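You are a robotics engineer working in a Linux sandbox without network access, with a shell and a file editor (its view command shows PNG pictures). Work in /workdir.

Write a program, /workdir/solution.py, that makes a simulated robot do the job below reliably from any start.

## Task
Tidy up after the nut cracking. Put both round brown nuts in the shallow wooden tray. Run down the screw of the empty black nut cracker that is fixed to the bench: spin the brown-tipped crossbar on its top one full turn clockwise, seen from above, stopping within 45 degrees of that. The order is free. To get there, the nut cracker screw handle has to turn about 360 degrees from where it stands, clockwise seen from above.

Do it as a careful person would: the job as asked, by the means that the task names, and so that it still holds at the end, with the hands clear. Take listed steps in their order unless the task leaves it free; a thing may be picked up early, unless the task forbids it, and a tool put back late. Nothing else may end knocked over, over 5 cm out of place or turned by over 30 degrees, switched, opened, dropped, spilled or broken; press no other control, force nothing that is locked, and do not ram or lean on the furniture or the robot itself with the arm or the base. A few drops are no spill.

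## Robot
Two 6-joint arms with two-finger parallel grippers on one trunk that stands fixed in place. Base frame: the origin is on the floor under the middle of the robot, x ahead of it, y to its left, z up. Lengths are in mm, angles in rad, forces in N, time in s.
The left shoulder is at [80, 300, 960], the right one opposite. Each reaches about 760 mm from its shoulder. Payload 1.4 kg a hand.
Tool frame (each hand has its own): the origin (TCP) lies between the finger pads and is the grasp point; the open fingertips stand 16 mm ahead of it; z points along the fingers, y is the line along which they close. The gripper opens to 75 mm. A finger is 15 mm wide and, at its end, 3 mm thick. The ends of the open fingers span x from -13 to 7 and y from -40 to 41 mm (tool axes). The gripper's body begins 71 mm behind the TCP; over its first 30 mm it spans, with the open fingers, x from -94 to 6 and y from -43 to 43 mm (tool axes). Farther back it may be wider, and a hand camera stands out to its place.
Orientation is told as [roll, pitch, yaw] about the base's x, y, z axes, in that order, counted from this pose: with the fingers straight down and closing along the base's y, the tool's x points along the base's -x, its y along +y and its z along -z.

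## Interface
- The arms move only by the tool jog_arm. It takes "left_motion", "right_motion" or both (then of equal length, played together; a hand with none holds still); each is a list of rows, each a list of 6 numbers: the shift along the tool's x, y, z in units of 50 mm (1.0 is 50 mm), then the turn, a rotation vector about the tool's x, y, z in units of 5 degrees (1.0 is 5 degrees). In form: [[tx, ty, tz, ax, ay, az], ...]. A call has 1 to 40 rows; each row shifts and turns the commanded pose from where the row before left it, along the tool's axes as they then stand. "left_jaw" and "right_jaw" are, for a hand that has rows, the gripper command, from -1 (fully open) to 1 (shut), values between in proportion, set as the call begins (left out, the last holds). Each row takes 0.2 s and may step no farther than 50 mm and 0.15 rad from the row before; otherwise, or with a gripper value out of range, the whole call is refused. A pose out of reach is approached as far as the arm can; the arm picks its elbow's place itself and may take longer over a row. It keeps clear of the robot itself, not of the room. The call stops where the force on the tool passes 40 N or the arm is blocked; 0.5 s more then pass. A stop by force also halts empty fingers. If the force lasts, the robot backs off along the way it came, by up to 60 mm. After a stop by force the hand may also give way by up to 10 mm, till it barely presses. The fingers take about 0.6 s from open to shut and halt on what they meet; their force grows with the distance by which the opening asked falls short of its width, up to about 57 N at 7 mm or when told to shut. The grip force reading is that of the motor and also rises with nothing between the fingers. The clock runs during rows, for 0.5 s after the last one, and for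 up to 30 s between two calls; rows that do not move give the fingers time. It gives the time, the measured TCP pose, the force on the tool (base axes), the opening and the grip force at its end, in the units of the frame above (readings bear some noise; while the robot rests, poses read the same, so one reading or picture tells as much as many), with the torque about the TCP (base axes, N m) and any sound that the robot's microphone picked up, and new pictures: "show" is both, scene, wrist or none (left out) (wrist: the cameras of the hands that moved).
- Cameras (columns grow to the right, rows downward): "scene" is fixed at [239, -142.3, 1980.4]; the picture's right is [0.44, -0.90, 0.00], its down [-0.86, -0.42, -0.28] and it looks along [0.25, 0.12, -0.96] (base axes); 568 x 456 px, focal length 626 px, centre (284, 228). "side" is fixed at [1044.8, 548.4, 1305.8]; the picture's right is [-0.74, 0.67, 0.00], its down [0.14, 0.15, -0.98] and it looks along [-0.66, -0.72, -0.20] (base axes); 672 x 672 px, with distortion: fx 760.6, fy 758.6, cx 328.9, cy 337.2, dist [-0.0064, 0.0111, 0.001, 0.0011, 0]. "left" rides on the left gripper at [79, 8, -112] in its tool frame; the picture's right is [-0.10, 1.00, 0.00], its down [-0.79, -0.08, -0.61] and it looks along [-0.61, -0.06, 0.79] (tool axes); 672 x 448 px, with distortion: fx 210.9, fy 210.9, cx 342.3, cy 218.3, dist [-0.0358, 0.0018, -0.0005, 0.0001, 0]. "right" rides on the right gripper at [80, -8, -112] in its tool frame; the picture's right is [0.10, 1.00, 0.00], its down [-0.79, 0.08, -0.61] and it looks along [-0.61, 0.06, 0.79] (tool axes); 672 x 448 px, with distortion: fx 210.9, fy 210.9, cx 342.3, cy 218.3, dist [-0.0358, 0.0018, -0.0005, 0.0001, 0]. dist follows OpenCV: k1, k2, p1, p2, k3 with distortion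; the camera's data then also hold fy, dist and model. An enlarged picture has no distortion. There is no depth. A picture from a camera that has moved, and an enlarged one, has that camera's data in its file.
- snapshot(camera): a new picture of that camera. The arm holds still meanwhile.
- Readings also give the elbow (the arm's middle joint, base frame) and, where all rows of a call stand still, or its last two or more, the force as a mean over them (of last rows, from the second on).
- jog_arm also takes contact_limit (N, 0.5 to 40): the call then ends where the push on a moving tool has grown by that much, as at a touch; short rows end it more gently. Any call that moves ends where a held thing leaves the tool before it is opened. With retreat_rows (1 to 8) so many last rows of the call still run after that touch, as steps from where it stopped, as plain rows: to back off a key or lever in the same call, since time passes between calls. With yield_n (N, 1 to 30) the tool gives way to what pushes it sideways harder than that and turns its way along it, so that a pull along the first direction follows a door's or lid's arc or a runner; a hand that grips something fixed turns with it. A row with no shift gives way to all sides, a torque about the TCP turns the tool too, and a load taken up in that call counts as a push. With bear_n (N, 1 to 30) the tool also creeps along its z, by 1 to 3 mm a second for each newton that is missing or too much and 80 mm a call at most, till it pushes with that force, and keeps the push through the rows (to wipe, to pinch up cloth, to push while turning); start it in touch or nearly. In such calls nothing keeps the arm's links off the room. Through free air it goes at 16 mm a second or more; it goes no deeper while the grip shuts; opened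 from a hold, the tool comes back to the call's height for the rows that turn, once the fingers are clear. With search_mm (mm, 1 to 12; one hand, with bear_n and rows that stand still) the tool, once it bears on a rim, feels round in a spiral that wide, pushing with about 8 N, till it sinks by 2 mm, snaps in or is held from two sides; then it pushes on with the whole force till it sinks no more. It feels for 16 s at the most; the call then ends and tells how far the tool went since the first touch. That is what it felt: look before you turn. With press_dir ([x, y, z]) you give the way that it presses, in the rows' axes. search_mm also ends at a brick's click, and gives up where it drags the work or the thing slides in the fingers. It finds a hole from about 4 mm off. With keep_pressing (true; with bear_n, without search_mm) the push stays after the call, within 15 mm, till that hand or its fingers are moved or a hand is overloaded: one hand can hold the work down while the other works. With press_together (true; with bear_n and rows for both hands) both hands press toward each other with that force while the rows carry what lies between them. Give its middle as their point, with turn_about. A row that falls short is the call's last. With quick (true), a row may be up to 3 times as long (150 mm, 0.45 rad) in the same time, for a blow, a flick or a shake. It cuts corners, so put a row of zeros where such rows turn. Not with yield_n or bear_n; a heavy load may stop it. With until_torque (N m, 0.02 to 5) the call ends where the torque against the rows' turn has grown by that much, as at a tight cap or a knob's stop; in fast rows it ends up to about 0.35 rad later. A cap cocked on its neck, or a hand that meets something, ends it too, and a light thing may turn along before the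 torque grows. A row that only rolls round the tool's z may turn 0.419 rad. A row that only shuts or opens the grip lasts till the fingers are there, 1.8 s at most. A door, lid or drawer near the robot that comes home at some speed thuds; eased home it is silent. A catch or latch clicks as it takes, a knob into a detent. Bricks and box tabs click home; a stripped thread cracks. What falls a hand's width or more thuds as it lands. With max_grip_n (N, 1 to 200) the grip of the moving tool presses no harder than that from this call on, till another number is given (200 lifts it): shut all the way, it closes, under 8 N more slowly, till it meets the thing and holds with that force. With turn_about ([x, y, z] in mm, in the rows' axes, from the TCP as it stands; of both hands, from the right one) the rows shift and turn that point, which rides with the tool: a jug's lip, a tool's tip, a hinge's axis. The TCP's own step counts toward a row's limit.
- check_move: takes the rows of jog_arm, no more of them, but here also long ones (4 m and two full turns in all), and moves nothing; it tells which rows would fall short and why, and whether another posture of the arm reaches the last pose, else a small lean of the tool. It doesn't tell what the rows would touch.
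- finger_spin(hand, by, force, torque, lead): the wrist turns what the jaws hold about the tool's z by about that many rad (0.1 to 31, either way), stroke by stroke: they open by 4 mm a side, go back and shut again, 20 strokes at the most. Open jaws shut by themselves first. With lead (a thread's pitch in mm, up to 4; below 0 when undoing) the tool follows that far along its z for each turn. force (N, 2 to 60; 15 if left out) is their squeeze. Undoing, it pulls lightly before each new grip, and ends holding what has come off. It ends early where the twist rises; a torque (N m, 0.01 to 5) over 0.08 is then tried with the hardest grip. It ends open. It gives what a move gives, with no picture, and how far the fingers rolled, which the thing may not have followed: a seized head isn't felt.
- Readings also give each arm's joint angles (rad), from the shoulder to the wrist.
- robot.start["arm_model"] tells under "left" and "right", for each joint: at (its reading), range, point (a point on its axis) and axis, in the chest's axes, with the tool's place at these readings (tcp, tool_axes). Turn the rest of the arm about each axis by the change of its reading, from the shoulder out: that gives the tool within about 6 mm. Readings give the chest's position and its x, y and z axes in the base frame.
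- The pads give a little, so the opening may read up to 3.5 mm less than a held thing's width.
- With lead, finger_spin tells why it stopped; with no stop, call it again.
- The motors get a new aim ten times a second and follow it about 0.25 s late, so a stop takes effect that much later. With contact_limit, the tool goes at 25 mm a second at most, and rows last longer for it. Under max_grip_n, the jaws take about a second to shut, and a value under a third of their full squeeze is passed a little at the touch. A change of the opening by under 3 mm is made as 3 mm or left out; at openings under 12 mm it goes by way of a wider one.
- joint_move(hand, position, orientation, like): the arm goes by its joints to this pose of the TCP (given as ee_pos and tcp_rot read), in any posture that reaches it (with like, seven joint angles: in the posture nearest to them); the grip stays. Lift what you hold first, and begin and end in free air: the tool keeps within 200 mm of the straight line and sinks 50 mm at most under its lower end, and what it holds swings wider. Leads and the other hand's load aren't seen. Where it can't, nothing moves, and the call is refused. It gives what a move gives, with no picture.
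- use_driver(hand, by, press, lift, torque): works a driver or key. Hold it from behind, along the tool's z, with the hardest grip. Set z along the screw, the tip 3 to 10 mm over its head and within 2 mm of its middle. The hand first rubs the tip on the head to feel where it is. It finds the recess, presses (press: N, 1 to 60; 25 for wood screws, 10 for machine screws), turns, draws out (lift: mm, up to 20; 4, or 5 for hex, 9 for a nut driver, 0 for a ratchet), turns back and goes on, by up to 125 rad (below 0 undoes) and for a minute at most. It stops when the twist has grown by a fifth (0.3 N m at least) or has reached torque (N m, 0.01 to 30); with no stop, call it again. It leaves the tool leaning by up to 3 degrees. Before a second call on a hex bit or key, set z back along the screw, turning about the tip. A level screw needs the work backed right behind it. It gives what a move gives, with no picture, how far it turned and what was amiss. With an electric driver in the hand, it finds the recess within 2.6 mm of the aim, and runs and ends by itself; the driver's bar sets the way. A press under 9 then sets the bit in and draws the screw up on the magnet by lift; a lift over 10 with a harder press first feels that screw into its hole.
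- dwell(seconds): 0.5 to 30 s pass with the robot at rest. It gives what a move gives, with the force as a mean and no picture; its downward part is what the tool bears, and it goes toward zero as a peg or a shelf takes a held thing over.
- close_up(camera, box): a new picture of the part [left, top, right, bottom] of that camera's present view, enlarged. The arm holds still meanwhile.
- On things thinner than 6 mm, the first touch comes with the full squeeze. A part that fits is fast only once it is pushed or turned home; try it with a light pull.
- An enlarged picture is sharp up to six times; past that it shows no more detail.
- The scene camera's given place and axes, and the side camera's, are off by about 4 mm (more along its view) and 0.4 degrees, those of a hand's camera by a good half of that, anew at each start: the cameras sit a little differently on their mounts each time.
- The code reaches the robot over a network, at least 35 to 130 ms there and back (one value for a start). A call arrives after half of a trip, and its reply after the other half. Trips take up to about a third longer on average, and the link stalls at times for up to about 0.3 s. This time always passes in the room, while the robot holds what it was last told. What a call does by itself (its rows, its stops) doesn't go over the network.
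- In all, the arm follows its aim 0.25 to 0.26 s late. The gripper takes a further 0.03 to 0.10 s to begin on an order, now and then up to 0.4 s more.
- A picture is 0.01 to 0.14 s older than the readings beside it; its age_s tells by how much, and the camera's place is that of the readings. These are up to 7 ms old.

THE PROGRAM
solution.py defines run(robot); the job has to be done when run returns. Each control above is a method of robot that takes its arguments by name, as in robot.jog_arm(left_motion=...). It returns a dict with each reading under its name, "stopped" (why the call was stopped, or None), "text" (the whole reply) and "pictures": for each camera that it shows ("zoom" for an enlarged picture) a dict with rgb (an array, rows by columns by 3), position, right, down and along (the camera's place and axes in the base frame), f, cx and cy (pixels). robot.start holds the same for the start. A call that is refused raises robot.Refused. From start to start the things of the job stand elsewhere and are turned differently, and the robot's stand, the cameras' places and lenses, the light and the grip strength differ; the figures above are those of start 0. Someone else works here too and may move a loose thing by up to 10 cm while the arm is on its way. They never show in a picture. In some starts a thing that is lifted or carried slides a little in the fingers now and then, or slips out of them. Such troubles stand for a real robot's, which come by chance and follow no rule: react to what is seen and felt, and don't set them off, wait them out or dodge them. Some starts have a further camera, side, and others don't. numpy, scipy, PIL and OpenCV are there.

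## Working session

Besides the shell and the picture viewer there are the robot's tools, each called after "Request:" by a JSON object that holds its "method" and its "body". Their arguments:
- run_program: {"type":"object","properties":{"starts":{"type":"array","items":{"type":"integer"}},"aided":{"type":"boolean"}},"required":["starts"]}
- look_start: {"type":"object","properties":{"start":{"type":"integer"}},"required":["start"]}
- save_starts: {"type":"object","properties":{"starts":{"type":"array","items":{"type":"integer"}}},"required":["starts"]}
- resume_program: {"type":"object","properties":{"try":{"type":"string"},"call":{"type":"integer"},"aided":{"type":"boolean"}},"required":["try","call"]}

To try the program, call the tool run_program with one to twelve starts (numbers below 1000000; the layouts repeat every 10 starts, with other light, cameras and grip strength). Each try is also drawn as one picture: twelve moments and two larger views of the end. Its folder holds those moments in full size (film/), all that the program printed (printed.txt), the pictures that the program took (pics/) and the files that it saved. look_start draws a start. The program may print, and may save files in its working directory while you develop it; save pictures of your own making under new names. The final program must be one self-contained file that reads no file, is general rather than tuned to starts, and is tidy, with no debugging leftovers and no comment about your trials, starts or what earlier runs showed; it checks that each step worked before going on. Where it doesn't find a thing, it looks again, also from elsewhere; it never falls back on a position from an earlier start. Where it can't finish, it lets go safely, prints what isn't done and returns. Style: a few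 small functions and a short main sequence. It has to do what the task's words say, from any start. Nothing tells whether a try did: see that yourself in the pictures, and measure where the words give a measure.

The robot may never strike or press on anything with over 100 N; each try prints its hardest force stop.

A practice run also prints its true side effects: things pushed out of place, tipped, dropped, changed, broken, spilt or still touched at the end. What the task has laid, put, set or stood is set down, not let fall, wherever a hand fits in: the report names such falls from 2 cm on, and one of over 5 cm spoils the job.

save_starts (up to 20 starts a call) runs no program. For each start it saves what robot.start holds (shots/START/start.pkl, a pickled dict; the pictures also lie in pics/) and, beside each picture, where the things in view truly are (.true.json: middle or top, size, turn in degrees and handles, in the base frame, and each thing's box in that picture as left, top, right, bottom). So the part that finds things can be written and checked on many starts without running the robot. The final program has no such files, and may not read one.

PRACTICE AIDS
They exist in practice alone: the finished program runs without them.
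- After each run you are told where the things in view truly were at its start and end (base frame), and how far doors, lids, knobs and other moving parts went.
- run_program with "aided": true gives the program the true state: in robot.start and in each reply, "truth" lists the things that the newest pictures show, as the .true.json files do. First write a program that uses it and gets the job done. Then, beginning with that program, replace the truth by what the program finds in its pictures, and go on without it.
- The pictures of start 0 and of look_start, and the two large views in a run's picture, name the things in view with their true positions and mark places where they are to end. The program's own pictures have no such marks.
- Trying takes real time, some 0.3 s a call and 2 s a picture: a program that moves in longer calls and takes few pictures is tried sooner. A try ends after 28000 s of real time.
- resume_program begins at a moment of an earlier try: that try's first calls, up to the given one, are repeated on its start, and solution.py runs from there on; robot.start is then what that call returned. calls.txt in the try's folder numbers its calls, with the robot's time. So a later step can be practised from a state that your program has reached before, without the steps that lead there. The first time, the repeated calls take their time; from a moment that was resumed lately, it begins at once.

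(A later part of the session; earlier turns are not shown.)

Request:
{"method": "run_program", "body": {"starts": [129,139,128,138,126,127,121,124]}}

```text
start 129: the program ran to its end; ended at 325 s after 229 calls; force stops 0; side effects: none; picture: runs/014_start129/film.png
truly, at the start (base frame, mm): macadamia nut middle [499.0, -102.0, 891.0], turned 28.0 degrees; nut tray middle [554.0, 14.0, 892.0], turned -86.0 degrees; macadamia nut middle [461.0, -137.0, 891.0], turned 156.0 degrees; nut cracker screw handle middle [566.0, -141.0, 1035.0], turned to 45.0 degrees (shut 0.0, open 900.0); nut cracker screw foot middle [566.0, -141.0, 947.0], slid to 1.0 (shut -1.0, open 21.0); inverter power switch middle [258.0, -696.0, 784.0], turned to 24.0 degrees (shut 0.0, open 24.0); meter clear key middle [361.0, -695.0, 1071.0], slid to -0.0 (shut 0.0, open 3.0)
truly, at the end (base frame, mm): macadamia nut middle [556.0, 50.0, 895.0], turned -9.0 degrees; nut tray middle [553.0, 11.0, 892.0], turned -85.0 degrees; macadamia nut middle [565.0, -2.0, 895.0], turned 175.0 degrees; nut cracker screw handle middle [566.0, -141.0, 1035.0], turned to 406.4 degrees (shut 0.0, open 900.0); nut cracker screw foot middle [566.0, -141.0, 939.0], slid to 9.0 (shut -1.0, open 21.0); meter clear key middle [361.0, -695.0, 1071.0], slid to -0.0 (shut 0.0, open 3.0); meter seven key middle [361.0, -695.0, 1104.0], slid to -0.0 (shut 0.0, open 3.0); meter four key middle [361.0, -695.0, 1137.0], slid to -0.0 (shut 0.0, open 3.0); meter zero key middle [337.0, -719.0, 1071.0], slid to -0.0 (shut 0.0, open 3.0); meter one key middle [361.0, -695.0, 1170.0], slid to -0.0 (shut 0.0, open 3.0); meter eight key middle [337.0, -719.0, 1104.0], slid to -0.0 (shut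 0.0, open 3.0); meter five key middle [337.0, -719.0, 1137.0], slid to -0.0 (shut 0.0, open 3.0); meter enter key middle [313.0, -743.0, 1071.0], slid to -0.0 (shut 0.0, open 3.0)
truly, parts that move: nut cracker screw handle turns from 0 (shut) to 900 (open) degrees: 45 at the start, 45 to 406.4 on the way, 406.4 at the end; nut cracker screw foot slides from -1 (shut) to 21 (open) mm: 1 at the start, 1 to 9 on the way, 9 at the end; inverter power switch turns from 0 (shut) to 24 (open) degrees: 24 at the start, 24 to 24 on the way, 24 at the end; meter clear key slides from 0 (shut) to 3 (open) mm: -0 at the start, -0 to -0 on the way, -0 at the end; meter seven key slides from 0 (shut) to 3 (open) mm: -0 at the start, -0 to -0 on the way, -0 at the end; meter zero key slides from 0 (shut) to 3 (open) mm: -0 at the start, -0 to -0 on the way, -0 at the end; meter four key slides from 0 (shut) to 3 (open) mm: -0 at the start, -0 to -0 on the way, -0 at the end; meter eight key slides from 0 (shut) to 3 (open) mm: -0 at the start, -0 to -0 on the way, -0 at the end

start 139: the program ran to its end; ended at 362 s after 261 calls; force stops 0; side effects: none; picture: runs/014_start139/film.png
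truly, at the start (base frame, mm): macadamia nut middle [499.0, -102.0, 891.0], turned 28.0 degrees; nut tray middle [554.0, 14.0, 892.0], turned -86.0 degrees; macadamia nut middle [461.0, -137.0, 891.0], turned 156.0 degrees; nut cracker screw handle middle [566.0, -141.0, 1035.0], turned to 45.0 degrees (shut 0.0, open 900.0); nut cracker screw foot middle [566.0, -141.0, 947.0], slid to 1.0 (shut -1.0, open 21.0); meter clear key middle [361.0, -695.0, 1071.0], slid to -0.0 (shut 0.0, open 3.0)
truly, at the end (base frame, mm): macadamia nut middle [553.0, 45.0, 895.0], turned 23.0 degrees; nut tray middle [554.0, 14.0, 892.0], turned -85.0 degrees; macadamia nut middle [566.0, 0.0, 895.0], turned -174.0 degrees; nut cracker screw handle middle [566.0, -141.0, 1035.0], turned to 407.4 degrees (shut 0.0, open 900.0); nut cracker screw foot middle [566.0, -141.0, 939.0], slid to 9.1 (shut -1.0, open 21.0); meter clear key middle [361.0, -695.0, 1071.0], slid to -0.0 (shut 0.0, open 3.0); meter seven key middle [361.0, -695.0, 1104.0], slid to -0.0 (shut 0.0, open 3.0); meter four key middle [361.0, -695.0, 1137.0], slid to -0.0 (shut 0.0, open 3.0); meter zero key middle [337.0, -719.0, 1071.0], slid to -0.0 (shut 0.0, open 3.0); meter one key middle [361.0, -695.0, 1170.0], slid to -0.0 (shut 0.0, open 3.0); meter eight key middle [337.0, -719.0, 1104.0], slid to -0.0 (shut 0.0, open 3.0); meter five key middle [337.0, -719.0, 1137.0], slid to -0.0 (shut 0.0, open 3.0)
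truly, parts that move: nut cracker screw handle turns from 0 (shut) to 900 (open) degrees: 45 at the start, 43.2 to 407.4 on the way, 407.4 at the end; nut cracker screw foot slides from -1 (shut) to 21 (open) mm: 1 at the start, 1 to 9.1 on the way, 9.1 at the end; meter clear key slides from 0 (shut) to 3 (open) mm: -0 at the start, -0 to -0 on the way, -0 at the end; meter seven key slides from 0 (shut) to 3 (open) mm: -0 at the start, -0 to -0 on the way, -0 at the end; meter zero key slides from 0 (shut) to 3 (open) mm: -0 at the start, -0 to -0 on the way, -0 at the end; meter four key slides from 0 (shut) to 3 (open) mm: -0 at the start, -0 to -0 on the way, -0 at the end; meter eight key slides from 0 (shut) to 3 (open) mm: -0 at the start, -0 to -0 on the way, -0 at the end; meter one key slides from 0 (shut) to 3 (open) mm: -0 at the start, -0 to -0 on the way, -0 at the end
Trying again: putting both nuts in the tray (the fingers do not get round the nut).

start 128: the program ran to its end; ended at 308 s after 228 calls; force stops 0; side effects: none; picture: runs/014_start128/film.png
truly, at the start (base frame, mm): macadamia nut middle [473.0, -174.0, 891.0], turned -33.0 degrees; nut tray middle [631.0, 54.0, 892.0], turned -58.0 degrees; macadamia nut middle [487.0, -36.0, 891.0], turned 116.0 degrees; nut cracker screw handle middle [601.0, -106.0, 1035.0], turned to 45.0 degrees (shut 0.0, open 900.0); nut cracker screw foot middle [601.0, -106.0, 947.0], slid to 1.0 (shut -1.0, open 21.0); inverter power switch middle [293.0, -661.0, 784.0], turned to 24.0 degrees (shut 0.0, open 24.0); rechargeable battery middle [756.0, 120.0, 887.0], turned -140.0 degrees; meter clear key middle [396.0, -659.0, 1071.0], slid to -0.0 (shut 0.0, open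 3.0); rechargeable battery middle [784.0, 148.0, 887.0], turned -127.0 degrees; meter seven key middle [396.0, -659.0, 1104.0], slid to -0.0 (shut 0.0, open 3.0); meter zero key middle [372.0, -683.0, 1071.0], slid to -0.0 (shut 0.0, open 3.0); rechargeable battery middle [812.0, 176.0, 887.0], turned -141.0 degrees; wind-up lantern crank middle [788.0, -132.0, 990.0], turned to -0.0 degrees (shut 0.0, open 360.0); inverter mute button middle [255.0, -701.0, 785.0], slid to -0.0 (shut 0.0, open 3.0); meter four key middle [396.0, -659.0, 1137.0], slid to -0.0 (shut 0.0, open 3.0); meter eight key middle [372.0, -683.0, 1104.0], slid to -0.0 (shut 0.0, open 3.0)
truly, at the end (base frame, mm): macadamia nut middle [624.0, 62.0, 895.0], turned -34.0 degrees; nut tray middle [631.0, 54.0, 892.0], turned -58.0 degrees; macadamia nut middle [649.0, 25.0, 895.0], turned 129.0 degrees; nut cracker screw handle middle [601.0, -106.0, 1035.0], turned to 406.3 degrees (shut 0.0, open 900.0); meter clear key middle [396.0, -659.0, 1071.0], slid to -0.0 (shut 0.0, open 3.0); meter seven key middle [396.0, -659.0, 1104.0], slid to -0.0 (shut 0.0, open 3.0); meter four key middle [396.0, -659.0, 1137.0], slid to -0.0 (shut 0.0, open 3.0); nut cracker screw foot middle [601.0, -106.0, 939.0], slid to 9.0 (shut -1.0, open 21.0); meter zero key middle [372.0, -683.0, 1071.0], slid to -0.0 (shut 0.0, open 3.0); meter eight key middle [372.0, -683.0, 1104.0], slid to -0.0 (shut 0.0, open 3.0); meter one key middle [396.0, -659.0, 1170.0], slid to -0.0 (shut 0.0, open 3.0); meter five key middle [372.0, -683.0, 1137.0], slid to -0.0 (shut 0.0, open 3.0); meter enter key middle [348.0, -707.0, 1071.0], slid to -0.0 (shut 0.0, open 3.0); meter two key middle [372.0, -683.0, 1170.0], slid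 to -0.0 (shut 0.0, open 3.0); meter nine key middle [348.0, -707.0, 1104.0], slid to -0.0 (shut 0.0, open 3.0); meter six key middle [348.0, -707.0, 1137.0], slid to -0.0 (shut 0.0, open 3.0)
truly, parts that move: nut cracker screw handle turns from 0 (shut) to 900 (open) degrees: 45 at the start, 45 to 406.3 on the way, 406.3 at the end; nut cracker screw foot slides from -1 (shut) to 21 (open) mm: 1 at the start, 1 to 9 on the way, 9 at the end; inverter power switch turns from 0 (shut) to 24 (open) degrees: 24 at the start, 24 to 24 on the way, 24 at the end; meter clear key slides from 0 (shut) to 3 (open) mm: -0 at the start, -0 to -0 on the way, -0 at the end; meter seven key slides from 0 (shut) to 3 (open) mm: -0 at the start, -0 to -0 on the way, -0 at the end; meter zero key slides from 0 (shut) to 3 (open) mm: -0 at the start, -0 to -0 on the way, -0 at the end; wind-up lantern crank turns from 0 (shut) to 360 (open) degrees: -0 at the start, -0 to -0 on the way, -0 at the end; inverter mute button slides from 0 (shut) to 3 (open) mm: -0 at the start, -0 to -0 on the way, -0 at the end

start 138: the program ran to its end; ended at 319 s after 230 calls; force stops 0; side effects: none; picture: runs/014_start138/film.png
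truly, at the start (base frame, mm): macadamia nut middle [473.0, -174.0, 891.0], turned -33.0 degrees; nut tray middle [631.0, 54.0, 892.0], turned -58.0 degrees; macadamia nut middle [487.0, -36.0, 891.0], turned 116.0 degrees; nut cracker screw handle middle [601.0, -106.0, 1035.0], turned to 45.0 degrees (shut 0.0, open 900.0); nut cracker screw foot middle [601.0, -106.0, 947.0], slid to 1.0 (shut -1.0, open 21.0); inverter power switch middle [293.0, -661.0, 784.0], turned to 24.0 degrees (shut 0.0, open 24.0); rechargeable battery middle [756.0, 120.0, 887.0], turned -140.0 degrees; meter clear key middle [396.0, -659.0, 1071.0], slid to -0.0 (shut 0.0, open 3.0); rechargeable battery middle [784.0, 148.0, 887.0], turned -127.0 degrees; meter seven key middle [396.0, -659.0, 1104.0], slid to -0.0 (shut 0.0, open 3.0); meter zero key middle [372.0, -683.0, 1071.0], slid to -0.0 (shut 0.0, open 3.0); rechargeable battery middle [812.0, 176.0, 887.0], turned -141.0 degrees; wind-up lantern crank middle [788.0, -132.0, 990.0], turned to -0.0 degrees (shut 0.0, open 360.0); inverter mute button middle [255.0, -701.0, 785.0], slid to -0.0 (shut 0.0, open 3.0); meter four key middle [396.0, -659.0, 1137.0], slid to -0.0 (shut 0.0, open 3.0); meter eight key middle [372.0, -683.0, 1104.0], slid to -0.0 (shut 0.0, open 3.0)
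truly, at the end (base frame, mm): macadamia nut middle [623.0, 63.0, 895.0], turned -38.0 degrees; nut tray middle [631.0, 53.0, 892.0], turned -58.0 degrees; macadamia nut middle [652.0, 23.0, 895.0], turned 129.0 degrees; nut cracker screw handle middle [601.0, -106.0, 1035.0], turned to 409.4 degrees (shut 0.0, open 900.0); meter clear key middle [396.0, -659.0, 1071.0], slid to -0.0 (shut 0.0, open 3.0); meter seven key middle [396.0, -659.0, 1104.0], slid to -0.0 (shut 0.0, open 3.0); nut cracker screw foot middle [601.0, -106.0, 939.0], slid to 9.1 (shut -1.0, open 21.0); meter four key middle [396.0, -659.0, 1137.0], slid to -0.0 (shut 0.0, open 3.0); meter zero key middle [372.0, -683.0, 1071.0], slid to -0.0 (shut 0.0, open 3.0); meter eight key middle [372.0, -683.0, 1104.0], slid to -0.0 (shut 0.0, open 3.0); meter five key middle [372.0, -683.0, 1137.0], slid to -0.0 (shut 0.0, open 3.0); meter enter key middle [348.0, -707.0, 1071.0], slid to -0.0 (shut 0.0, open 3.0); meter nine key middle [348.0, -707.0, 1104.0], slid to -0.0 (shut 0.0, open 3.0); meter six key middle [348.0, -707.0, 1137.0], slid to -0.0 (shut 0.0, open 3.0); inverter power switch middle [293.0, -661.0, 784.0], turned to 24.0 degrees (shut 0.0, open 24.0)
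truly, parts that move: nut cracker screw handle turns from 0 (shut) to 900 (open) degrees: 45 at the start, 45 to 409.4 on the way, 409.4 at the end; nut cracker screw foot slides from -1 (shut) to 21 (open) mm: 1 at the start, 1 to 9.1 on the way, 9.1 at the end; inverter power switch turns from 0 (shut) to 24 (open) degrees: 24 at the start, 24 to 24 on the way, 24 at the end; meter clear key slides from 0 (shut) to 3 (open) mm: -0 at the start, -0 to -0 on the way, -0 at the end; meter seven key slides from 0 (shut) to 3 (open) mm: -0 at the start, -0 to -0 on the way, -0 at the end; meter zero key slides from 0 (shut) to 3 (open) mm: -0 at the start, -0 to -0 on the way, -0 at the end; wind-up lantern crank turns from 0 (shut) to 360 (open) degrees: -0 at the start, -0 to -0 on the way, -0 at the end; inverter mute button slides from 0 (shut) to 3 (open) mm: -0 at the start, -0 to -0 on the way, -0 at the end

start 126: the program ran to its end; ended at 359 s after 264 calls; force stops 0; side effects: none; picture: runs/014_start126/film.png
truly, at the start (base frame, mm): macadamia nut middle [606.0, 2.0, 891.0], turned 38.0 degrees; nut tray middle [597.0, 256.0, 892.0], turned -59.0 degrees; macadamia nut middle [572.0, -150.0, 891.0], turned -2.0 degrees; nut cracker screw handle middle [700.0, -100.0, 1035.0], turned to 45.0 degrees (shut 0.0, open 900.0); rechargeable battery middle [650.0, 394.0, 887.0], turned -95.0 degrees; rechargeable battery middle [650.0, 434.0, 887.0], turned -82.0 degrees; rechargeable battery middle [650.0, 474.0, 887.0], turned -96.0 degrees; empty drink can middle [570.0, 560.0, 937.0], turned 166.0 degrees; nut cracker screw foot middle [700.0, -100.0, 947.0], slid to 1.0 (shut -1.0, open 21.0); empty drink can middle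 [670.0, 550.0, 937.0], turned -112.0 degrees; battery charger middle [820.0, 300.0, 895.0], turned -90.0 degrees; wind-up lantern switch middle [794.0, 100.0, 920.0], slid to -0.0 (shut 0.0, open 3.0)
truly, at the end (base frame, mm): macadamia nut middle [622.0, 231.0, 895.0], turned 60.0 degrees; nut tray middle [597.0, 256.0, 892.0], turned -59.0 degrees; macadamia nut middle [585.0, 264.0, 895.0], turned 15.0 degrees; nut cracker screw handle middle [700.0, -100.0, 1035.0], turned to 393.3 degrees (shut 0.0, open 900.0); empty drink can middle [570.0, 560.0, 937.0], turned 166.0 degrees; rechargeable battery middle [650.0, 394.0, 887.0], turned -95.0 degrees; rechargeable battery middle [650.0, 434.0, 887.0], turned -82.0 degrees; rechargeable battery middle [650.0, 474.0, 887.0], turned -96.0 degrees
truly, parts that move: nut cracker screw handle turns from 0 (shut) to 900 (open) degrees: 45 at the start, 45 to 393.3 on the way, 393.3 at the end; nut cracker screw foot slides from -1 (shut) to 21 (open) mm: 1 at the start, 1 to 8.7 on the way, 8.7 at the end; wind-up lantern switch slides from 0 (shut) to 3 (open) mm: -0 at the start, -0 to -0 on the way, -0 at the end; wind-up lantern crank turns from 0 (shut) to 360 (open) degrees: -0 at the start, -0 to -0 on the way, -0 at the end; bottom third spares cabinet drawer slides from 0 (shut) to 125 (open) mm: 0 at the start, 0 to 0 on the way, 0 at the end; bottom second spares cabinet drawer slides from 0 (shut) to 125 (open) mm: 0 at the start, 0 to 0 on the way, 0 at the end; bottom right spares cabinet drawer slides from 0 (shut) to 125 (open) mm: 0 at the start, 0 to 0 on the way, 0 at the end; bottom left spares cabinet drawer slides from 0 (shut) to 125 (open) mm: 0 at the start, 0 to 0 on the way, 0 at the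 end

start 127: the program ran to its end; ended at 410 s after 280 calls; force stops 0; side effects: none; picture: runs/014_start127/film.png
truly, at the start (base frame, mm): macadamia nut middle [624.0, -13.0, 891.0], turned 138.0 degrees; nut tray middle [683.0, 129.0, 892.0], turned -108.0 degrees; macadamia nut middle [650.0, -117.0, 891.0], turned -137.0 degrees; nut cracker screw handle middle [707.0, -71.0, 1035.0], turned to 45.0 degrees (shut 0.0, open 900.0); inverter power switch middle [399.0, -625.0, 784.0], turned to 24.0 degrees (shut 0.0, open 24.0); inverter mute button middle [362.0, -666.0, 785.0], slid to -0.0 (shut 0.0, open 3.0); meter clear key middle [502.0, -624.0, 1071.0], slid to -0.0 (shut 0.0, open 3.0); nut cracker screw foot middle [707.0, -71.0, 947.0], slid to 1.0 (shut -1.0, open 21.0); meter zero key middle [478.0, -648.0, 1071.0], slid to -0.0 (shut 0.0, open 3.0); meter seven key middle [502.0, -624.0, 1104.0], slid to -0.0 (shut 0.0, open 3.0); meter eight key middle [478.0, -648.0, 1104.0], slid to -0.0 (shut 0.0, open 3.0); meter enter key middle [454.0, -672.0, 1071.0], slid to -0.0 (shut 0.0, open 3.0); meter four key middle [502.0, -624.0, 1137.0], slid to -0.0 (shut 0.0, open 3.0); meter nine key middle [454.0, -672.0, 1104.0], slid to -0.0 (shut 0.0, open 3.0); meter five key middle [478.0, -648.0, 1137.0], slid to -0.0 (shut 0.0, open 3.0); meter one key middle [502.0, -624.0, 1170.0], slid to -0.0 (shut 0.0, open 3.0)
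truly, at the end (base frame, mm): macadamia nut middle [674.0, 140.0, 895.0], turned 152.0 degrees; nut tray middle [683.0, 129.0, 892.0], turned -108.0 degrees; macadamia nut middle [674.0, 91.0, 895.0], turned -129.0 degrees; nut cracker screw handle middle [707.0, -71.0, 1035.0], turned to 405.4 degrees (shut 0.0, open 900.0); meter clear key middle [502.0, -624.0, 1071.0], slid to -0.0 (shut 0.0, open 3.0); meter seven key middle [502.0, -624.0, 1104.0], slid to -0.0 (shut 0.0, open 3.0); meter zero key middle [478.0, -648.0, 1071.0], slid to -0.0 (shut 0.0, open 3.0); meter eight key middle [478.0, -648.0, 1104.0], slid to -0.0 (shut 0.0, open 3.0); meter four key middle [502.0, -624.0, 1137.0], slid to -0.0 (shut 0.0, open 3.0); meter enter key middle [454.0, -672.0, 1071.0], slid to -0.0 (shut 0.0, open 3.0); meter five key middle [478.0, -648.0, 1137.0], slid to -0.0 (shut 0.0, open 3.0); meter nine key middle [454.0, -672.0, 1104.0], slid to -0.0 (shut 0.0, open 3.0); meter one key middle [502.0, -624.0, 1170.0], slid to -0.0 (shut 0.0, open 3.0); inverter power switch middle [399.0, -625.0, 784.0], turned to 24.0 degrees (shut 0.0, open 24.0); meter six key middle [454.0, -672.0, 1137.0], slid to -0.0 (shut 0.0, open 3.0); meter two key middle [478.0, -648.0, 1170.0], slid to -0.0 (shut 0.0, open 3.0)
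truly, parts that move: nut cracker screw handle turns from 0 (shut) to 900 (open) degrees: 45 at the start, 45 to 405.4 on the way, 405.4 at the end; inverter power switch turns from 0 (shut) to 24 (open) degrees: 24 at the start, 24 to 24 on the way, 24 at the end; inverter mute button slides from 0 (shut) to 3 (open) mm: -0 at the start, -0 to -0 on the way, -0 at the end; meter clear key slides from 0 (shut) to 3 (open) mm: -0 at the start, -0 to -0 on the way, -0 at the end; nut cracker screw foot slides from -1 (shut) to 21 (open) mm: 1 at the start, 1 to 9 on the way, 9 at the end; meter zero key slides from 0 (shut) to 3 (open) mm: -0 at the start, -0 to -0 on the way, -0 at the end; meter seven key slides from 0 (shut) to 3 (open) mm: -0 at the start, -0 to -0 on the way, -0 at the end; meter eight key slides from 0 (shut) to 3 (open) mm: -0 at the start, -0 to -0 on the way, -0 at the end

start 121: the program ran to its end; ended at 597 s after 443 calls; force stops 0; side effects: none; picture: runs/014_start121/film.png
truly, at the start (base frame, mm): macadamia nut middle [631.0, -9.0, 891.0], turned 95.0 degrees; nut tray middle [683.0, 137.0, 892.0], turned -2.0 degrees; macadamia nut middle [585.0, -105.0, 891.0], turned 159.0 degrees; nut cracker screw handle middle [700.0, 0.0, 1035.0], turned to 45.0 degrees (shut 0.0, open 900.0); rechargeable battery middle [650.0, 404.0, 887.0], turned -95.0 degrees; rechargeable battery middle [650.0, 444.0, 887.0], turned -82.0 degrees; rechargeable battery middle [650.0, 484.0, 887.0], turned -96.0 degrees; empty drink can middle [570.0, 660.0, 937.0], turned 166.0 degrees; wind-up lantern switch middle [794.0, 200.0, 920.0], slid to -0.0 (shut 0.0, open 3.0); nut cracker screw foot middle [700.0, 0.0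, 947.0], slid to 1.0 (shut -1.0, open 21.0); battery charger middle [820.0, 400.0, 895.0], turned -90.0 degrees; empty drink can middle [670.0, 650.0, 937.0], turned -112.0 degrees
truly, at the end (base frame, mm): macadamia nut middle [657.0, 125.0, 895.0], turned 153.0 degrees; nut tray middle [683.0, 137.0, 892.0], turned -2.0 degrees; macadamia nut middle [702.0, 130.0, 895.0], turned 149.0 degrees; nut cracker screw handle middle [700.0, 0.0, 1035.0], turned to 415.0 degrees (shut 0.0, open 900.0); rechargeable battery middle [650.0, 404.0, 887.0], turned -95.0 degrees; rechargeable battery middle [650.0, 444.0, 887.0], turned -82.0 degrees; rechargeable battery middle [650.0, 484.0, 887.0], turned -96.0 degrees
truly, parts that move: nut cracker screw handle turns from 0 (shut) to 900 (open) degrees: 45 at the start, 45 to 415 on the way, 415 at the end; wind-up lantern switch slides from 0 (shut) to 3 (open) mm: -0 at the start, -0 to -0 on the way, -0 at the end; nut cracker screw foot slides from -1 (shut) to 21 (open) mm: 1 at the start, 1 to 9.2 on the way, 9.2 at the end; wind-up lantern crank turns from 0 (shut) to 360 (open) degrees: -0 at the start, -0 to -0 on the way, -0 at the end; bottom left spares cabinet drawer slides from 0 (shut) to 125 (open) mm: 0 at the start, 0 to 0 on the way, 0 at the end; bottom second spares cabinet drawer slides from 0 (shut) to 125 (open) mm: 0 at the start, 0 to 0 on the way, 0 at the end; bottom third spares cabinet drawer slides from 0 (shut) to 125 (open) mm: 0 at the start, 0 to 0 on the way, 0 at the end; bottom right spares cabinet drawer slides from 0 (shut) to 125 (open) mm: 0 at the start, 0 to 0 on the way, 0 at the end
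Trying again: putting both nuts in the tray (the fingers do not get round the nut).
Trying again: putting both nuts in the tray (the fingers do not get round the nut).
Trying again: putting both nuts in the tray (the fingers do not get round the nut).
Trying again: putting both nuts in the tray (the left hand is held up).

start 124: the program ran to its end; ended at 329 s after 226 calls; force stops 0; side effects: none; picture: runs/014_start124/film.png
truly, at the start (base frame, mm): macadamia nut middle [469.0, -20.0, 891.0], turned 133.0 degrees; nut tray middle [651.0, 0.0, 892.0], turned -15.0 degrees; macadamia nut middle [475.0, -186.0, 891.0], turned -94.0 degrees; nut cracker screw handle middle [566.0, -141.0, 1035.0], turned to 45.0 degrees (shut 0.0, open 900.0); nut cracker screw foot middle [566.0, -141.0, 947.0], slid to 1.0 (shut -1.0, open 21.0); inverter power switch middle [258.0, -696.0, 784.0], turned to 24.0 degrees (shut 0.0, open 24.0); meter clear key middle [361.0, -695.0, 1071.0], slid to -0.0 (shut 0.0, open 3.0)
truly, at the end (base frame, mm): macadamia nut middle [613.0, 16.0, 895.0], turned 154.0 degrees; nut tray middle [651.0, 0.0, 892.0], turned -15.0 degrees; macadamia nut middle [651.0, -7.0, 895.0], turned -91.0 degrees; nut cracker screw handle middle [566.0, -141.0, 1035.0], turned to 401.1 degrees (shut 0.0, open 900.0); nut cracker screw foot middle [566.0, -141.0, 939.0], slid to 8.9 (shut -1.0, open 21.0); meter clear key middle [361.0, -695.0, 1071.0], slid to -0.0 (shut 0.0, open 3.0); meter seven key middle [361.0, -695.0, 1104.0], slid to -0.0 (shut 0.0, open 3.0); meter four key middle [361.0, -695.0, 1137.0], slid to -0.0 (shut 0.0, open 3.0); meter zero key middle [337.0, -719.0, 1071.0], slid to -0.0 (shut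 0.0, open 3.0); meter one key middle [361.0, -695.0, 1170.0], slid to -0.0 (shut 0.0, open 3.0); meter eight key middle [337.0, -719.0, 1104.0], slid to -0.0 (shut 0.0, open 3.0); meter five key middle [337.0, -719.0, 1137.0], slid to -0.0 (shut 0.0, open 3.0); meter two key middle [337.0, -719.0, 1170.0], slid to -0.0 (shut 0.0, open 3.0); meter enter key middle [313.0, -743.0, 1071.0], slid to -0.0 (shut 0.0, open 3.0); bottom right spares cabinet drawer middle [597.0, -407.0, 1329.0], slid to 0.0 (shut 0.0, open 125.0)
truly, parts that move: nut cracker screw handle turns from 0 (shut) to 900 (open) degrees: 45 at the start, 45 to 401.1 on the way, 401.1 at the end; nut cracker screw foot slides from -1 (shut) to 21 (open) mm: 1 at the start, 1 to 8.9 on the way, 8.9 at the end; inverter power switch turns from 0 (shut) to 24 (open) degrees: 24 at the start, 24 to 24 on the way, 24 at the end; meter clear key slides from 0 (shut) to 3 (open) mm: -0 at the start, -0 to -0 on the way, -0 at the end; meter seven key slides from 0 (shut) to 3 (open) mm: -0 at the start, -0 to -0 on the way, -0 at the end; meter zero key slides from 0 (shut) to 3 (open) mm: -0 at the start, -0 to -0 on the way, -0 at the end; meter four key slides from 0 (shut) to 3 (open) mm: -0 at the start, -0 to -0 on the way, -0 at the end; meter eight key slides from 0 (shut) to 3 (open) mm: -0 at the start, -0 to -0 on the way, -0 at the end
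```

```bash
cd /workdir; awk '/^PUSH/{exit} {print}' runs/014_start121/log.txt | awk '/SURVEY/{n++} n>=2' | awk '/PRINT/{print; skip=8; next} /SURVEY/{skip=0; print; hide=1; next} /TIPS/{hide=0} /FIT/{next} skip>0{print; skip--; if(skip==0)hide=1; next} !hide{print}' | grep -v "^CALIB\|corr\|TRAY_MOVED" | cut -c1-150 | head -150
```

```text
SURVEY (array([ 689.6,    0.7, 1034. ]), 47.0, 0.0, array([674.3, 136.3, 905. ]), 178.0, [array([ 574.5, -103.8,  891.5]), array([619.8,  -6.6, 891.5]
 TIPS 0.81 [-2.3  0.2 -1.7]
 SIGHT6 0.87 [  8.6 -11.7  13. ] dist 216
SIGHT (True, array([  8.6, -11.7,  13. ]))
  go  [555.5 -88.9 914.  -38.1  47. ] (5, 3)
   82 l n5 [538.6 -74.9 926.  -38.4  47.5] [-0.8 -1.6  1.2 -0.3  0.1] w37.0 g0 F [-11.   8.  -3.]   
   84 l n5 [555.7 -88.8 914.3 -38.5  47.3] [ 0.2  0.1  0.3 -0.4  0.3] w37.0 g0 F [-12.   9.  -3.]   
 SIGHT7 0.88 [-3.1 -0.5 -1. ] dist 165
SIGHT (True, array([  5.5, -12.2,  12. ]))
  go  [ 569.9 -100.2  901.   -38.1   47. ] (5, 3)
   86 l n5 [ 573.3 -103.7  922.2  -38.6   50.1] [ 3.5 -3.5 21.3 -0.5  3.1] w36.9 g0 F [-7.  6.  1.]   
   87 l n2 [ 569.8 -100.5  898.2  -38.1   47. ] [-0.9  0.6 -8.   0.2 -0.8] w36.9 g0 F [-3.  4.  2.]   
 SIGHT8 0.91 [11.3 -9.4  0.2] dist 160
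SIGHT (True, array([ 16.8, -21.6,  12.2]))
  go  [ 569.9 -100.2  901.   -38.1   47. ] (5, 3)
   88 l n3 [558.5 -91.1 898.  -38.1  47. ] [-11.3   9.1  -2.9   0.1  -0. ] w36.9 g0 F [-3.  3.  2.]   REACH
  go  [ 569.9 -100.2  897.   -38.1   47. ] (3, 4.5)
   89 l n5 [555.2 -88.5 884.3 -38.1  44.9] [-14.6  11.7 -12.6  -0.   -2.1] w36.9 g0 F [0. 0. 1.]   REACH
PRINT Trying again: putting both nuts in the tray (the fingers do not get round the nut).
EASE [ 23.4 -17.8   2.3   0.2  -0.2]
   90 l n6 [540.2 -78.1 889.2 -37.9  47.5] [ 8.4 -7.4  7.2  0.4  2.3] w37.0 g0 F [ 13. -10.   2.]   
  go  [531.5 -71.3 929.4 -37.9  47.5] (10, 12)
   92 l n5 [521.9 -64.8 900.9 -38.1  42.7] [ -9.6   6.5 -28.4  -0.2  -4.8] w37.0 g0 F [-0.  3. -3.]   
   93 l n2 [528.6 -69.8 930.8 -38.1  47.2] [-0.5 -0.1  8.6 -0.1  0.9] w37.0 g0 F [ 7. -5.  2.]   
  go [409.4 115.2 975.4 -19.   38.6] [ 290.1  300.2 1020.     0.    30. ] (20,)
   95 l n6 [469.4  18.2 954.3 -29.1  43.2] [ 0.4 -4.5  1.2 -0.5  0.3] w37.0 g0 F [ 7. -7.  2.]   
   97 l n6 [410.1 115.5 977.7 -19.3  38.9] [ 0.8  0.3  2.3 -0.2  0.3] w37.0 g0 F [ 5. -5.  2.]   
SURVEY (array([ 689.6,    0.7, 1034. ]), 47.0, 0.0, array([674.3, 136.3, 905. ]), 178.0, [array([ 574.5, -103.8,  891.5]), array([619.5,  -6.7, 891.5]
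 TIPS 0.83 [-1.9  0.4 -0.7]
 SIGHT10 0.88 [  6.4 -10.3  12.7] dist 213
SIGHT (True, array([  6.4, -10.3,  12.7]))
  go  [555.5 -88.9 914.  -38.1  47. ] (5, 3)
   122 l n5 [541.2 -74.4 925.7 -38.3  47.4] [ 1.1 -0.1  1.1 -0.1  0.1] w37.0 g0 F [-8.  7. -2.]   
   124 l n5 [554.4 -91.  915.3 -38.6  47.3] [-1.1 -2.1  1.3 -0.4  0.3] w37.0 g0 F [ 2. -1.  1.]   
 SIGHT11 0.88 [-0.3 -2.4 -1.4] dist 168
SIGHT (True, array([  6.1, -12.7,  11.3]))
  go  [ 569.9 -100.2  901.   -38.1   47. ] (5, 3)
   125 l n5 [ 574.7 -104.6  927.   -38.3   50.8] [ 4.8 -4.3 26.  -0.1  3.8] w36.9 g0 F [-4.  5.  4.]   
   126 l n2 [ 569.6 -100.3  898.5  -37.9   47.1] [-1.5  1.  -9.   0.2 -0.9] w36.9 g0 F [-7.  6.  3.]   
 SIGHT12 0.93 [10.3 -7.7 -0.5] dist 159
SIGHT (True, array([ 16.4, -20.4,  10.8]))
  go  [ 569.9 -100.2  901.   -38.1   47. ] (5, 3)
   127 l n3 [559.3 -92.6 899.  -38.   47.1] [-10.6   7.6  -2.    0.1   0.1] w36.9 g0 F [-6.  4.  3.]   REACH
  go  [ 569.9 -100.2  897.   -38.1   47. ] (3, 4.5)
   128 l n5 [559.3 -92.7 899.  -38.   47.1] [-10.6   7.5   2.    0.1   0.1] w36.9 g0 F [-4.  5.  4.]   REACH
PRINT Trying again: putting both nuts in the tray (the fingers do not get round the nut).
EASE [ 17.8 -11.9 -17.1  -0.4  -3.2]
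   130 l n6 [536.  -75.7 884.1 -37.8  45.3] [ -5.5   5.1 -32.   -0.2  -5. ] w37.0 g0 F [10. -7.  2.]   
  go  [527.6 -69.2 924.6 -37.8  45.3] (10, 12)
   132 l n5 [529.  -69.9 922.3 -37.9  45.8] [ 1.4 -0.7 -2.4 -0.1  0.5] w37.0 g0 F [ 7. -4. -0.]   
  go [409.6 115.2 971.1 -19.   37.9] [ 290.1  300.2 1020.     0.    30. ] (20,)
   134 l n6 [465.9  19.4 950.3 -29.   41.9] [-3.4 -3.2  3.6 -0.6  0. ] w37.0 g0 F [ 7. -6.  2.]   
   136 l n6 [411.1 114.5 973.7 -18.9  38.7] [ 1.6 -0.6  2.5  0.1  0.8] w37.0 g0 F [ 5. -4.  1.]   
   138 l n6 [350.6 208.3 996.6  -9.1  34.2] [0.8 0.6 1.  0.4 0.3] w37.0 g0 F [ 2. -3.  2.]   
SURVEY (array([ 689.6,    0.7, 1034. ]), 47.0, 0.0, array([674.4, 137.3, 905. ]), 178.0, [array([ 574.5, -103.8,  891.5]), array([619.8,  -6.6, 891.5]
 TIPS 0.72 [3.4 1.5 1.2]
 SIGHT14 0.88 [11.5  3.2  3.3] dist 214
SIGHT (True, array([11.5,  3.2,  3.3]))
  go  [ 555.9 -110.9  917.9   20.9   37. ] (5, 3)
   161 r n6 [ 539.8 -115.9  934.    20.9   37.1] [-0.2  0.7 -0.2  0.1 -0.1] w37.0 g0 F [-5. -3. -2.]   
   163 r n5 [ 554.8 -109.9  918.5   20.9   36.8] [-1.1  1.   0.6  0.1 -0.2] w37.0 g0 F [-9. -3. -1.]   
 SIGHT15 0.87 [ 0.  -2.2 -1.8] dist 167
SIGHT (True, array([11.6,  1.1,  1.5]))
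  go  [ 570.  -105.5  901.9   20.9   37. ] (5, 3)
   164 r n5 [ 569.9 -104.   902.3   21.4   36.9] [-0.1  1.5  0.4  0.5 -0.1] w37.0 g0 F [-8. -3. -2.]   
 SIGHT16 0.89 [ 1.2 -3.3 -0.5] dist 145
SIGHT (True, array([12.8, -2.2,  1. ]))
  go  [ 570.  -105.5  901.9   20.9   37. ] (5, 3)
   166 r n2 [ 572.1 -103.5  903.9   20.8   37.5] [ 2.1  2.   2.  -0.1  0.5] w37.0 g0 F [-3. -1.  2.]   
   167 r n2 [ 572.1 -103.8  902.5   21.    37.5] [1.6 1.2 0.1 0.1 0.4] w37.0 g0 F [-2. -0.  1.]   
  go  [ 570.  -105.5  897.9   20.9   37. ] (3, 4.5)
   168 r n2 [ 570.9 -104.8  899.1   20.9   37.3] [0.9 0.7 1.2 0.  0.3] w37.0 g0 F [-0.  2.  0.]   
   170 r n4 [ 571.  -104.7  897.7   21.1   37.3]  w24.7 g26 F [-1. -0.  2.]   
  go  [ 541.8 -116.3  937.9   20.9   37. ] (6, 8)
   171 r n5 [ 554.8 -111.6  908.5   21.    36.1] [  0.   -0.5 -11.5   0.   -1. ] w24.7 g26 F [ 3.  1. -0.]   
   173 r n4 [ 541.7 -117.   938.8   20.7   36.9] [-0.1 -0.7  0.9 -0.1 -0.1] w24.7 g27 F [6. 2. 0.]   
  go [560.3 -41.6 937.7  26.7  41.9] [578.9  33.9 936.7  32.7  47. ] (7, 6)
   177 r n6 [548.1 -83.7 945.1  23.3  39.5] [-2.9 -4.4  6.8 -0.4  0.1] w24.7 g26 F [-10.  -5.  -3.]   
   179 r n6 [559.2 -41.5 937.9  26.7  41.9] [-1.1  0.1  0.2 -0.  -0.1] w24.7 g26 F [-11.  -6.  -3.]   
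   180 r n6 [570.3  -3.5 939.6  29.7  44.9] [ 0.7  0.3  2.4 -0.   0.4] w24.7 g27 F [-2. -2. -1.]   
   182 r n6 [581.1  33.7 936.7  32.7  47.2] [ 2.2 -0.2  0.  -0.   0.2] w24.7 g26 F [-8. -6. -2.]   
  go  [588.7  40.2 895.   32.7  47. ] (4, 5)
   184 r n6 [585.1  38.1 919.7  32.8  47.3] [-0.2  0.8  5.8  0.1  0.2] w24.7 g26 F [3. 1. 3.]   
   186 r n5 [589.6  41.1 899.2  32.9  47.7] [0.8 0.9 4.2 0.1 0.7] w24.7 g27 F [-12.  -8.  -0.]   
   188 r n4 [590.6  40.1 900.7  32.7  47.9]  w37.7 g0 F [-1. -0. -1.]   
  go  [579.3  32.9 945.2  32.7  47.9] (9, 10)
   190 r n6 [577.4  33.  916.   32.8  45.3] [ -2.    0.1 -29.2   0.1  -2.6] w37.7 g0 F [ 0. -1. -3.]   
   191 r n2 [579.1  34.6 940.3  32.8  47.4] [0.2 1.7 2.4 0.  0.1] w37.7 g0 F [ 5.  3. -1.]   
 SIGHT17 0.87 [3.3 1.1 3.5] dist 168
SIGHT (True, array([16.1, -1.1,  5.8]))
  go [ 434.6 -132.6  980.1   16.4   38.7] [ 290.1 -299.8 1020.     0.    30. ] (20,)
   193 r n6 [505.7 -46.9 965.7  25.4  43.6] [-1.2  2.1  5.5  0.8  0.6] w37.7 g0 F [ 5.  5. -0.]   
   195 r n6 [ 435.9 -130.3  981.9   16.1   39.1] [ 1.3  2.3  1.7 -0.3  0.4] w37.7 g0 F [ 1.  1. -1.]   
   197 r n6 [ 363.2 -217.3 1002.8    8.    34.7] [ 0.8 -1.1  2.7 -0.2  0.4] w37.7 g0 F [4. 3. 1.]   
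   199 r n6 [ 289.6 -300.8 1021.    -0.4   30.1] [-0.5 -1.   1.  -0.4  0.1] w37.7 g0 F [2. 2. 0.]   
SURVEY (array([ 689.6,    0.7, 1034. ]), 47.0, 0.0, array([674.3, 136.3, 905. ]), 178.0, [array([598.2,  42.3, 891.5]), array([619.7,  -6.7, 891.5])])
 TIPS 0.47 [-5.4 -2.   1.5]
 SIGHT19 0.87 [ 12.  -10.   11.2] dist 212
SIGHT (True, array([ 12. , -10. ,  11.2]))
  go  [575.4  40.6 915.2   4.4  44. ] (5, 3)
   220 l n5 [552.2  42.9 925.1   4.9  44.5] [-2.7 -1.5 -2.2  0.4  0.2] w37.0 g0 F [-10.   7.  -3.]   
   222 l n5 [575.9  40.2 915.9   4.7  44.1] [ 0.5 -0.4  0.7  0.3  0.1] w37.0 g0 F [-8.  4. -2.]   
 SIGHT20 0.85 [ 0.8  1.5 -2.9] dist 167
SIGHT (True, array([12.9, -8.5,  8.3]))
  go  [592.7  41.9 901.3   4.4  44. ] (5, 3)
   224 l n6 [592.6  42.9 901.6   4.5  43.7] [-0.   1.   0.4  0.1 -0.3] w37.0 g0 F [-8.  4. -2.]   
 SIGHT21 0.90 [ 1.1 -0.5 -1.8] dist 147
SIGHT (True, array([13.9, -9. ,  6.4]))
  go  [592.7  41.9 897.3   4.4  44. ] (3, 4.5)
   225 l n3 [594.3  41.7 900.6   4.3  44.1] [ 1.6 -0.2  3.3 -0.1  0.1] w37.0 g0 F [1. 0. 2.]   
   227 l n4 [595.   40.9 897.2   4.1  44.3]  w24.5 g26 F [ 1. -2.  2.]   
  go  [554.2  39.  937.3   4.4  44. ] (6, 8)
   229 l n5 [575.5  42.9 898.5   3.8  42.5] [  0.9   3.  -18.8  -0.5  -1.6] w24.5 g26 F [ 5. -2. -0.]   
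   230 l n5 [554.3  37.6 939.8   4.3  43.8] [ 0.1 -1.4  2.5 -0.1 -0.2] w24.5 g26 F [ 6. -4.  0.]   
  go [648.6 123.8 937.8  -5.2  46.9] [672.9 140.1 935.8 -14.6  50. ] (7, 6)
   233 l n6 [579.1  64.6 945.1   1.8  45.2] [-5.  -0.2  5.9  0.5  0.4] w24.5 g27 F [-6.  4. -2.]   
   234 l n6 [614.3  91.9 944.1  -1.5  46.5] [ 0.4 -0.2  5.5  0.2  0.7] w24.5 g26 F [-13.   6.  -3.]   
   236 l n6 [645.5 118.4 940.   -4.8  47. ] [ 1.9 -0.9  2.1 -0.1  0.2] w24.5 g26 F [-9.  3. -3.]   
   238 l n6 [671.9 140.3 934.4 -14.4  49.6] [-1.   0.3 -1.5  0.2 -0.4] w24.5 g27 F [-13.   2.  -3.]   
  go  [683.4 137.3 899.1 -14.6  50. ] (4, 5)
   240 l n5 [677.5 138.8 920.3 -14.5  49.8] [-0.2  0.   3.5  0.  -0. ] w24.5 g26 F [-3.  0.  0.]   
   241 l n5 [685.6 136.7 903.1 -14.8  50.6] [ 2.2 -0.6  3.9 -0.1  0.6] w24.5 g26 F [ 4. -1.  2.]   
   243 l n4 [689.3 136.1 902.1 -14.8  51.6]  w38.5 g0 F [ 5. -1.  2.]   
  go  [675.6 139.7 945.6 -14.8  51.6] (9, 10)
   245 l n6 [671.5 141.  920.5 -14.8  48.7] [ -4.2   1.3 -25.2  -0.1  -2.9] w38.5 g0 F [-1.  0. -3.]   
   246 l n2 [675.5 139.4 941.4 -14.9  51. ] [ 0.9 -0.6  2.  -0.1  0.1] w38.5 g0 F [ 0.  0. -2.]   
 SIGHT22 0.85 [ 1.3 -3.1  1.4] dist 164
SIGHT (True, array([ 15.2, -12.1,  11.1]))
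  go [482.8 219.8 980.7  -7.4  40.5] [ 290.1  300.2 1020.     0.    30. ] (20,)
   248 l n6 [571.9 181.9 969.3 -11.3  46. ] [ 1.5 -1.4  6.5 -0.5  0.7] w38.5 g0 F [11. -3.  3.]   
   250 l n6 [465.8 225.5 986.8  -6.9  39.8] [ 0.5 -1.6  2.5 -0.1  0.3] w38.5 g0 F [ 4. -2.  2.]   
   252 l n5 [ 377.6  266.1 1003.1   -2.9   35.2] [-0.1  2.4  0.9  0.5  0.4] w38.5 g0 F [ 3. -1.  2.]   
   253 l n5 [ 290.   301.2 1022.5    0.1   30.1] [-0.1  1.   2.5  0.1  0.1] w38.5 g0 F [-3. -1. -2.]   
SURVEY (array([ 689.6,    0.7, 1034. ]), 47.0, 0.0, array([675.3, 135.2, 905. ]), 178.0, [array([691.5, 134.2, 896. ]), array([619.8,  -6.6, 891.5])])
 TIPS 0.66 [-6.2  0.2 -1.6]
 SIGHT24 0.86 [ 14.2 -11.3  13.4] dist 217
SIGHT (True, array([ 14.2, -11.3,  13.4]))
  go  [595.7  -7.2 914.    1.3  47. ] (5, 3)
   272 l n6 [573.3  -5.8 924.5   1.4  47.6] [-1.5 -3.2  1.2  0.1  0.6] w38.5 g0 F [-8.  5. -3.]   
   273 l n5 [589.7  -5.9 904.5   1.6  46.2] [-6.   1.3 -9.5  0.3 -0.8] w38.5 g0 F [ 0. -1. -1.]   REACH
 SIGHT25 0.84 [ 9.8 -2.   4. ] dist 179
SIGHT (True, array([ 24. , -13.2,  17.4]))
  go  [614.   -6.8 901.    1.3  47. ] (5, 3)
   274 l n4 [585.4  -3.5 895.6   1.4  46.3] [-14.    2.1  -5.1  -0.   -0.4] w38.5 g0 F [ 0.  0. -3.]   REACH
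   275 l n3 [585.2  -3.  893.6   1.3  46.1] [-28.8   3.8  -7.3   0.1  -0.9] w38.5 g0 F [-0. -1. -2.]   REACH
 SIGHT26 0.77 [-2.1  1.1 -3.2] dist 171
SIGHT (True, array([ 21.9, -12.1,  14.2]))
  go  [614.   -6.8 901.    1.3  47. ] (5, 3)
   276 l n6 [587.7  -3.7 896.7   1.1  45.9] [-26.3   3.1  -4.2  -0.1  -1.1] w38.5 g0 F [-2.  0. -1.]   REACH
PRINT Trying again: putting both nuts in the tray (the left hand is held up).
```

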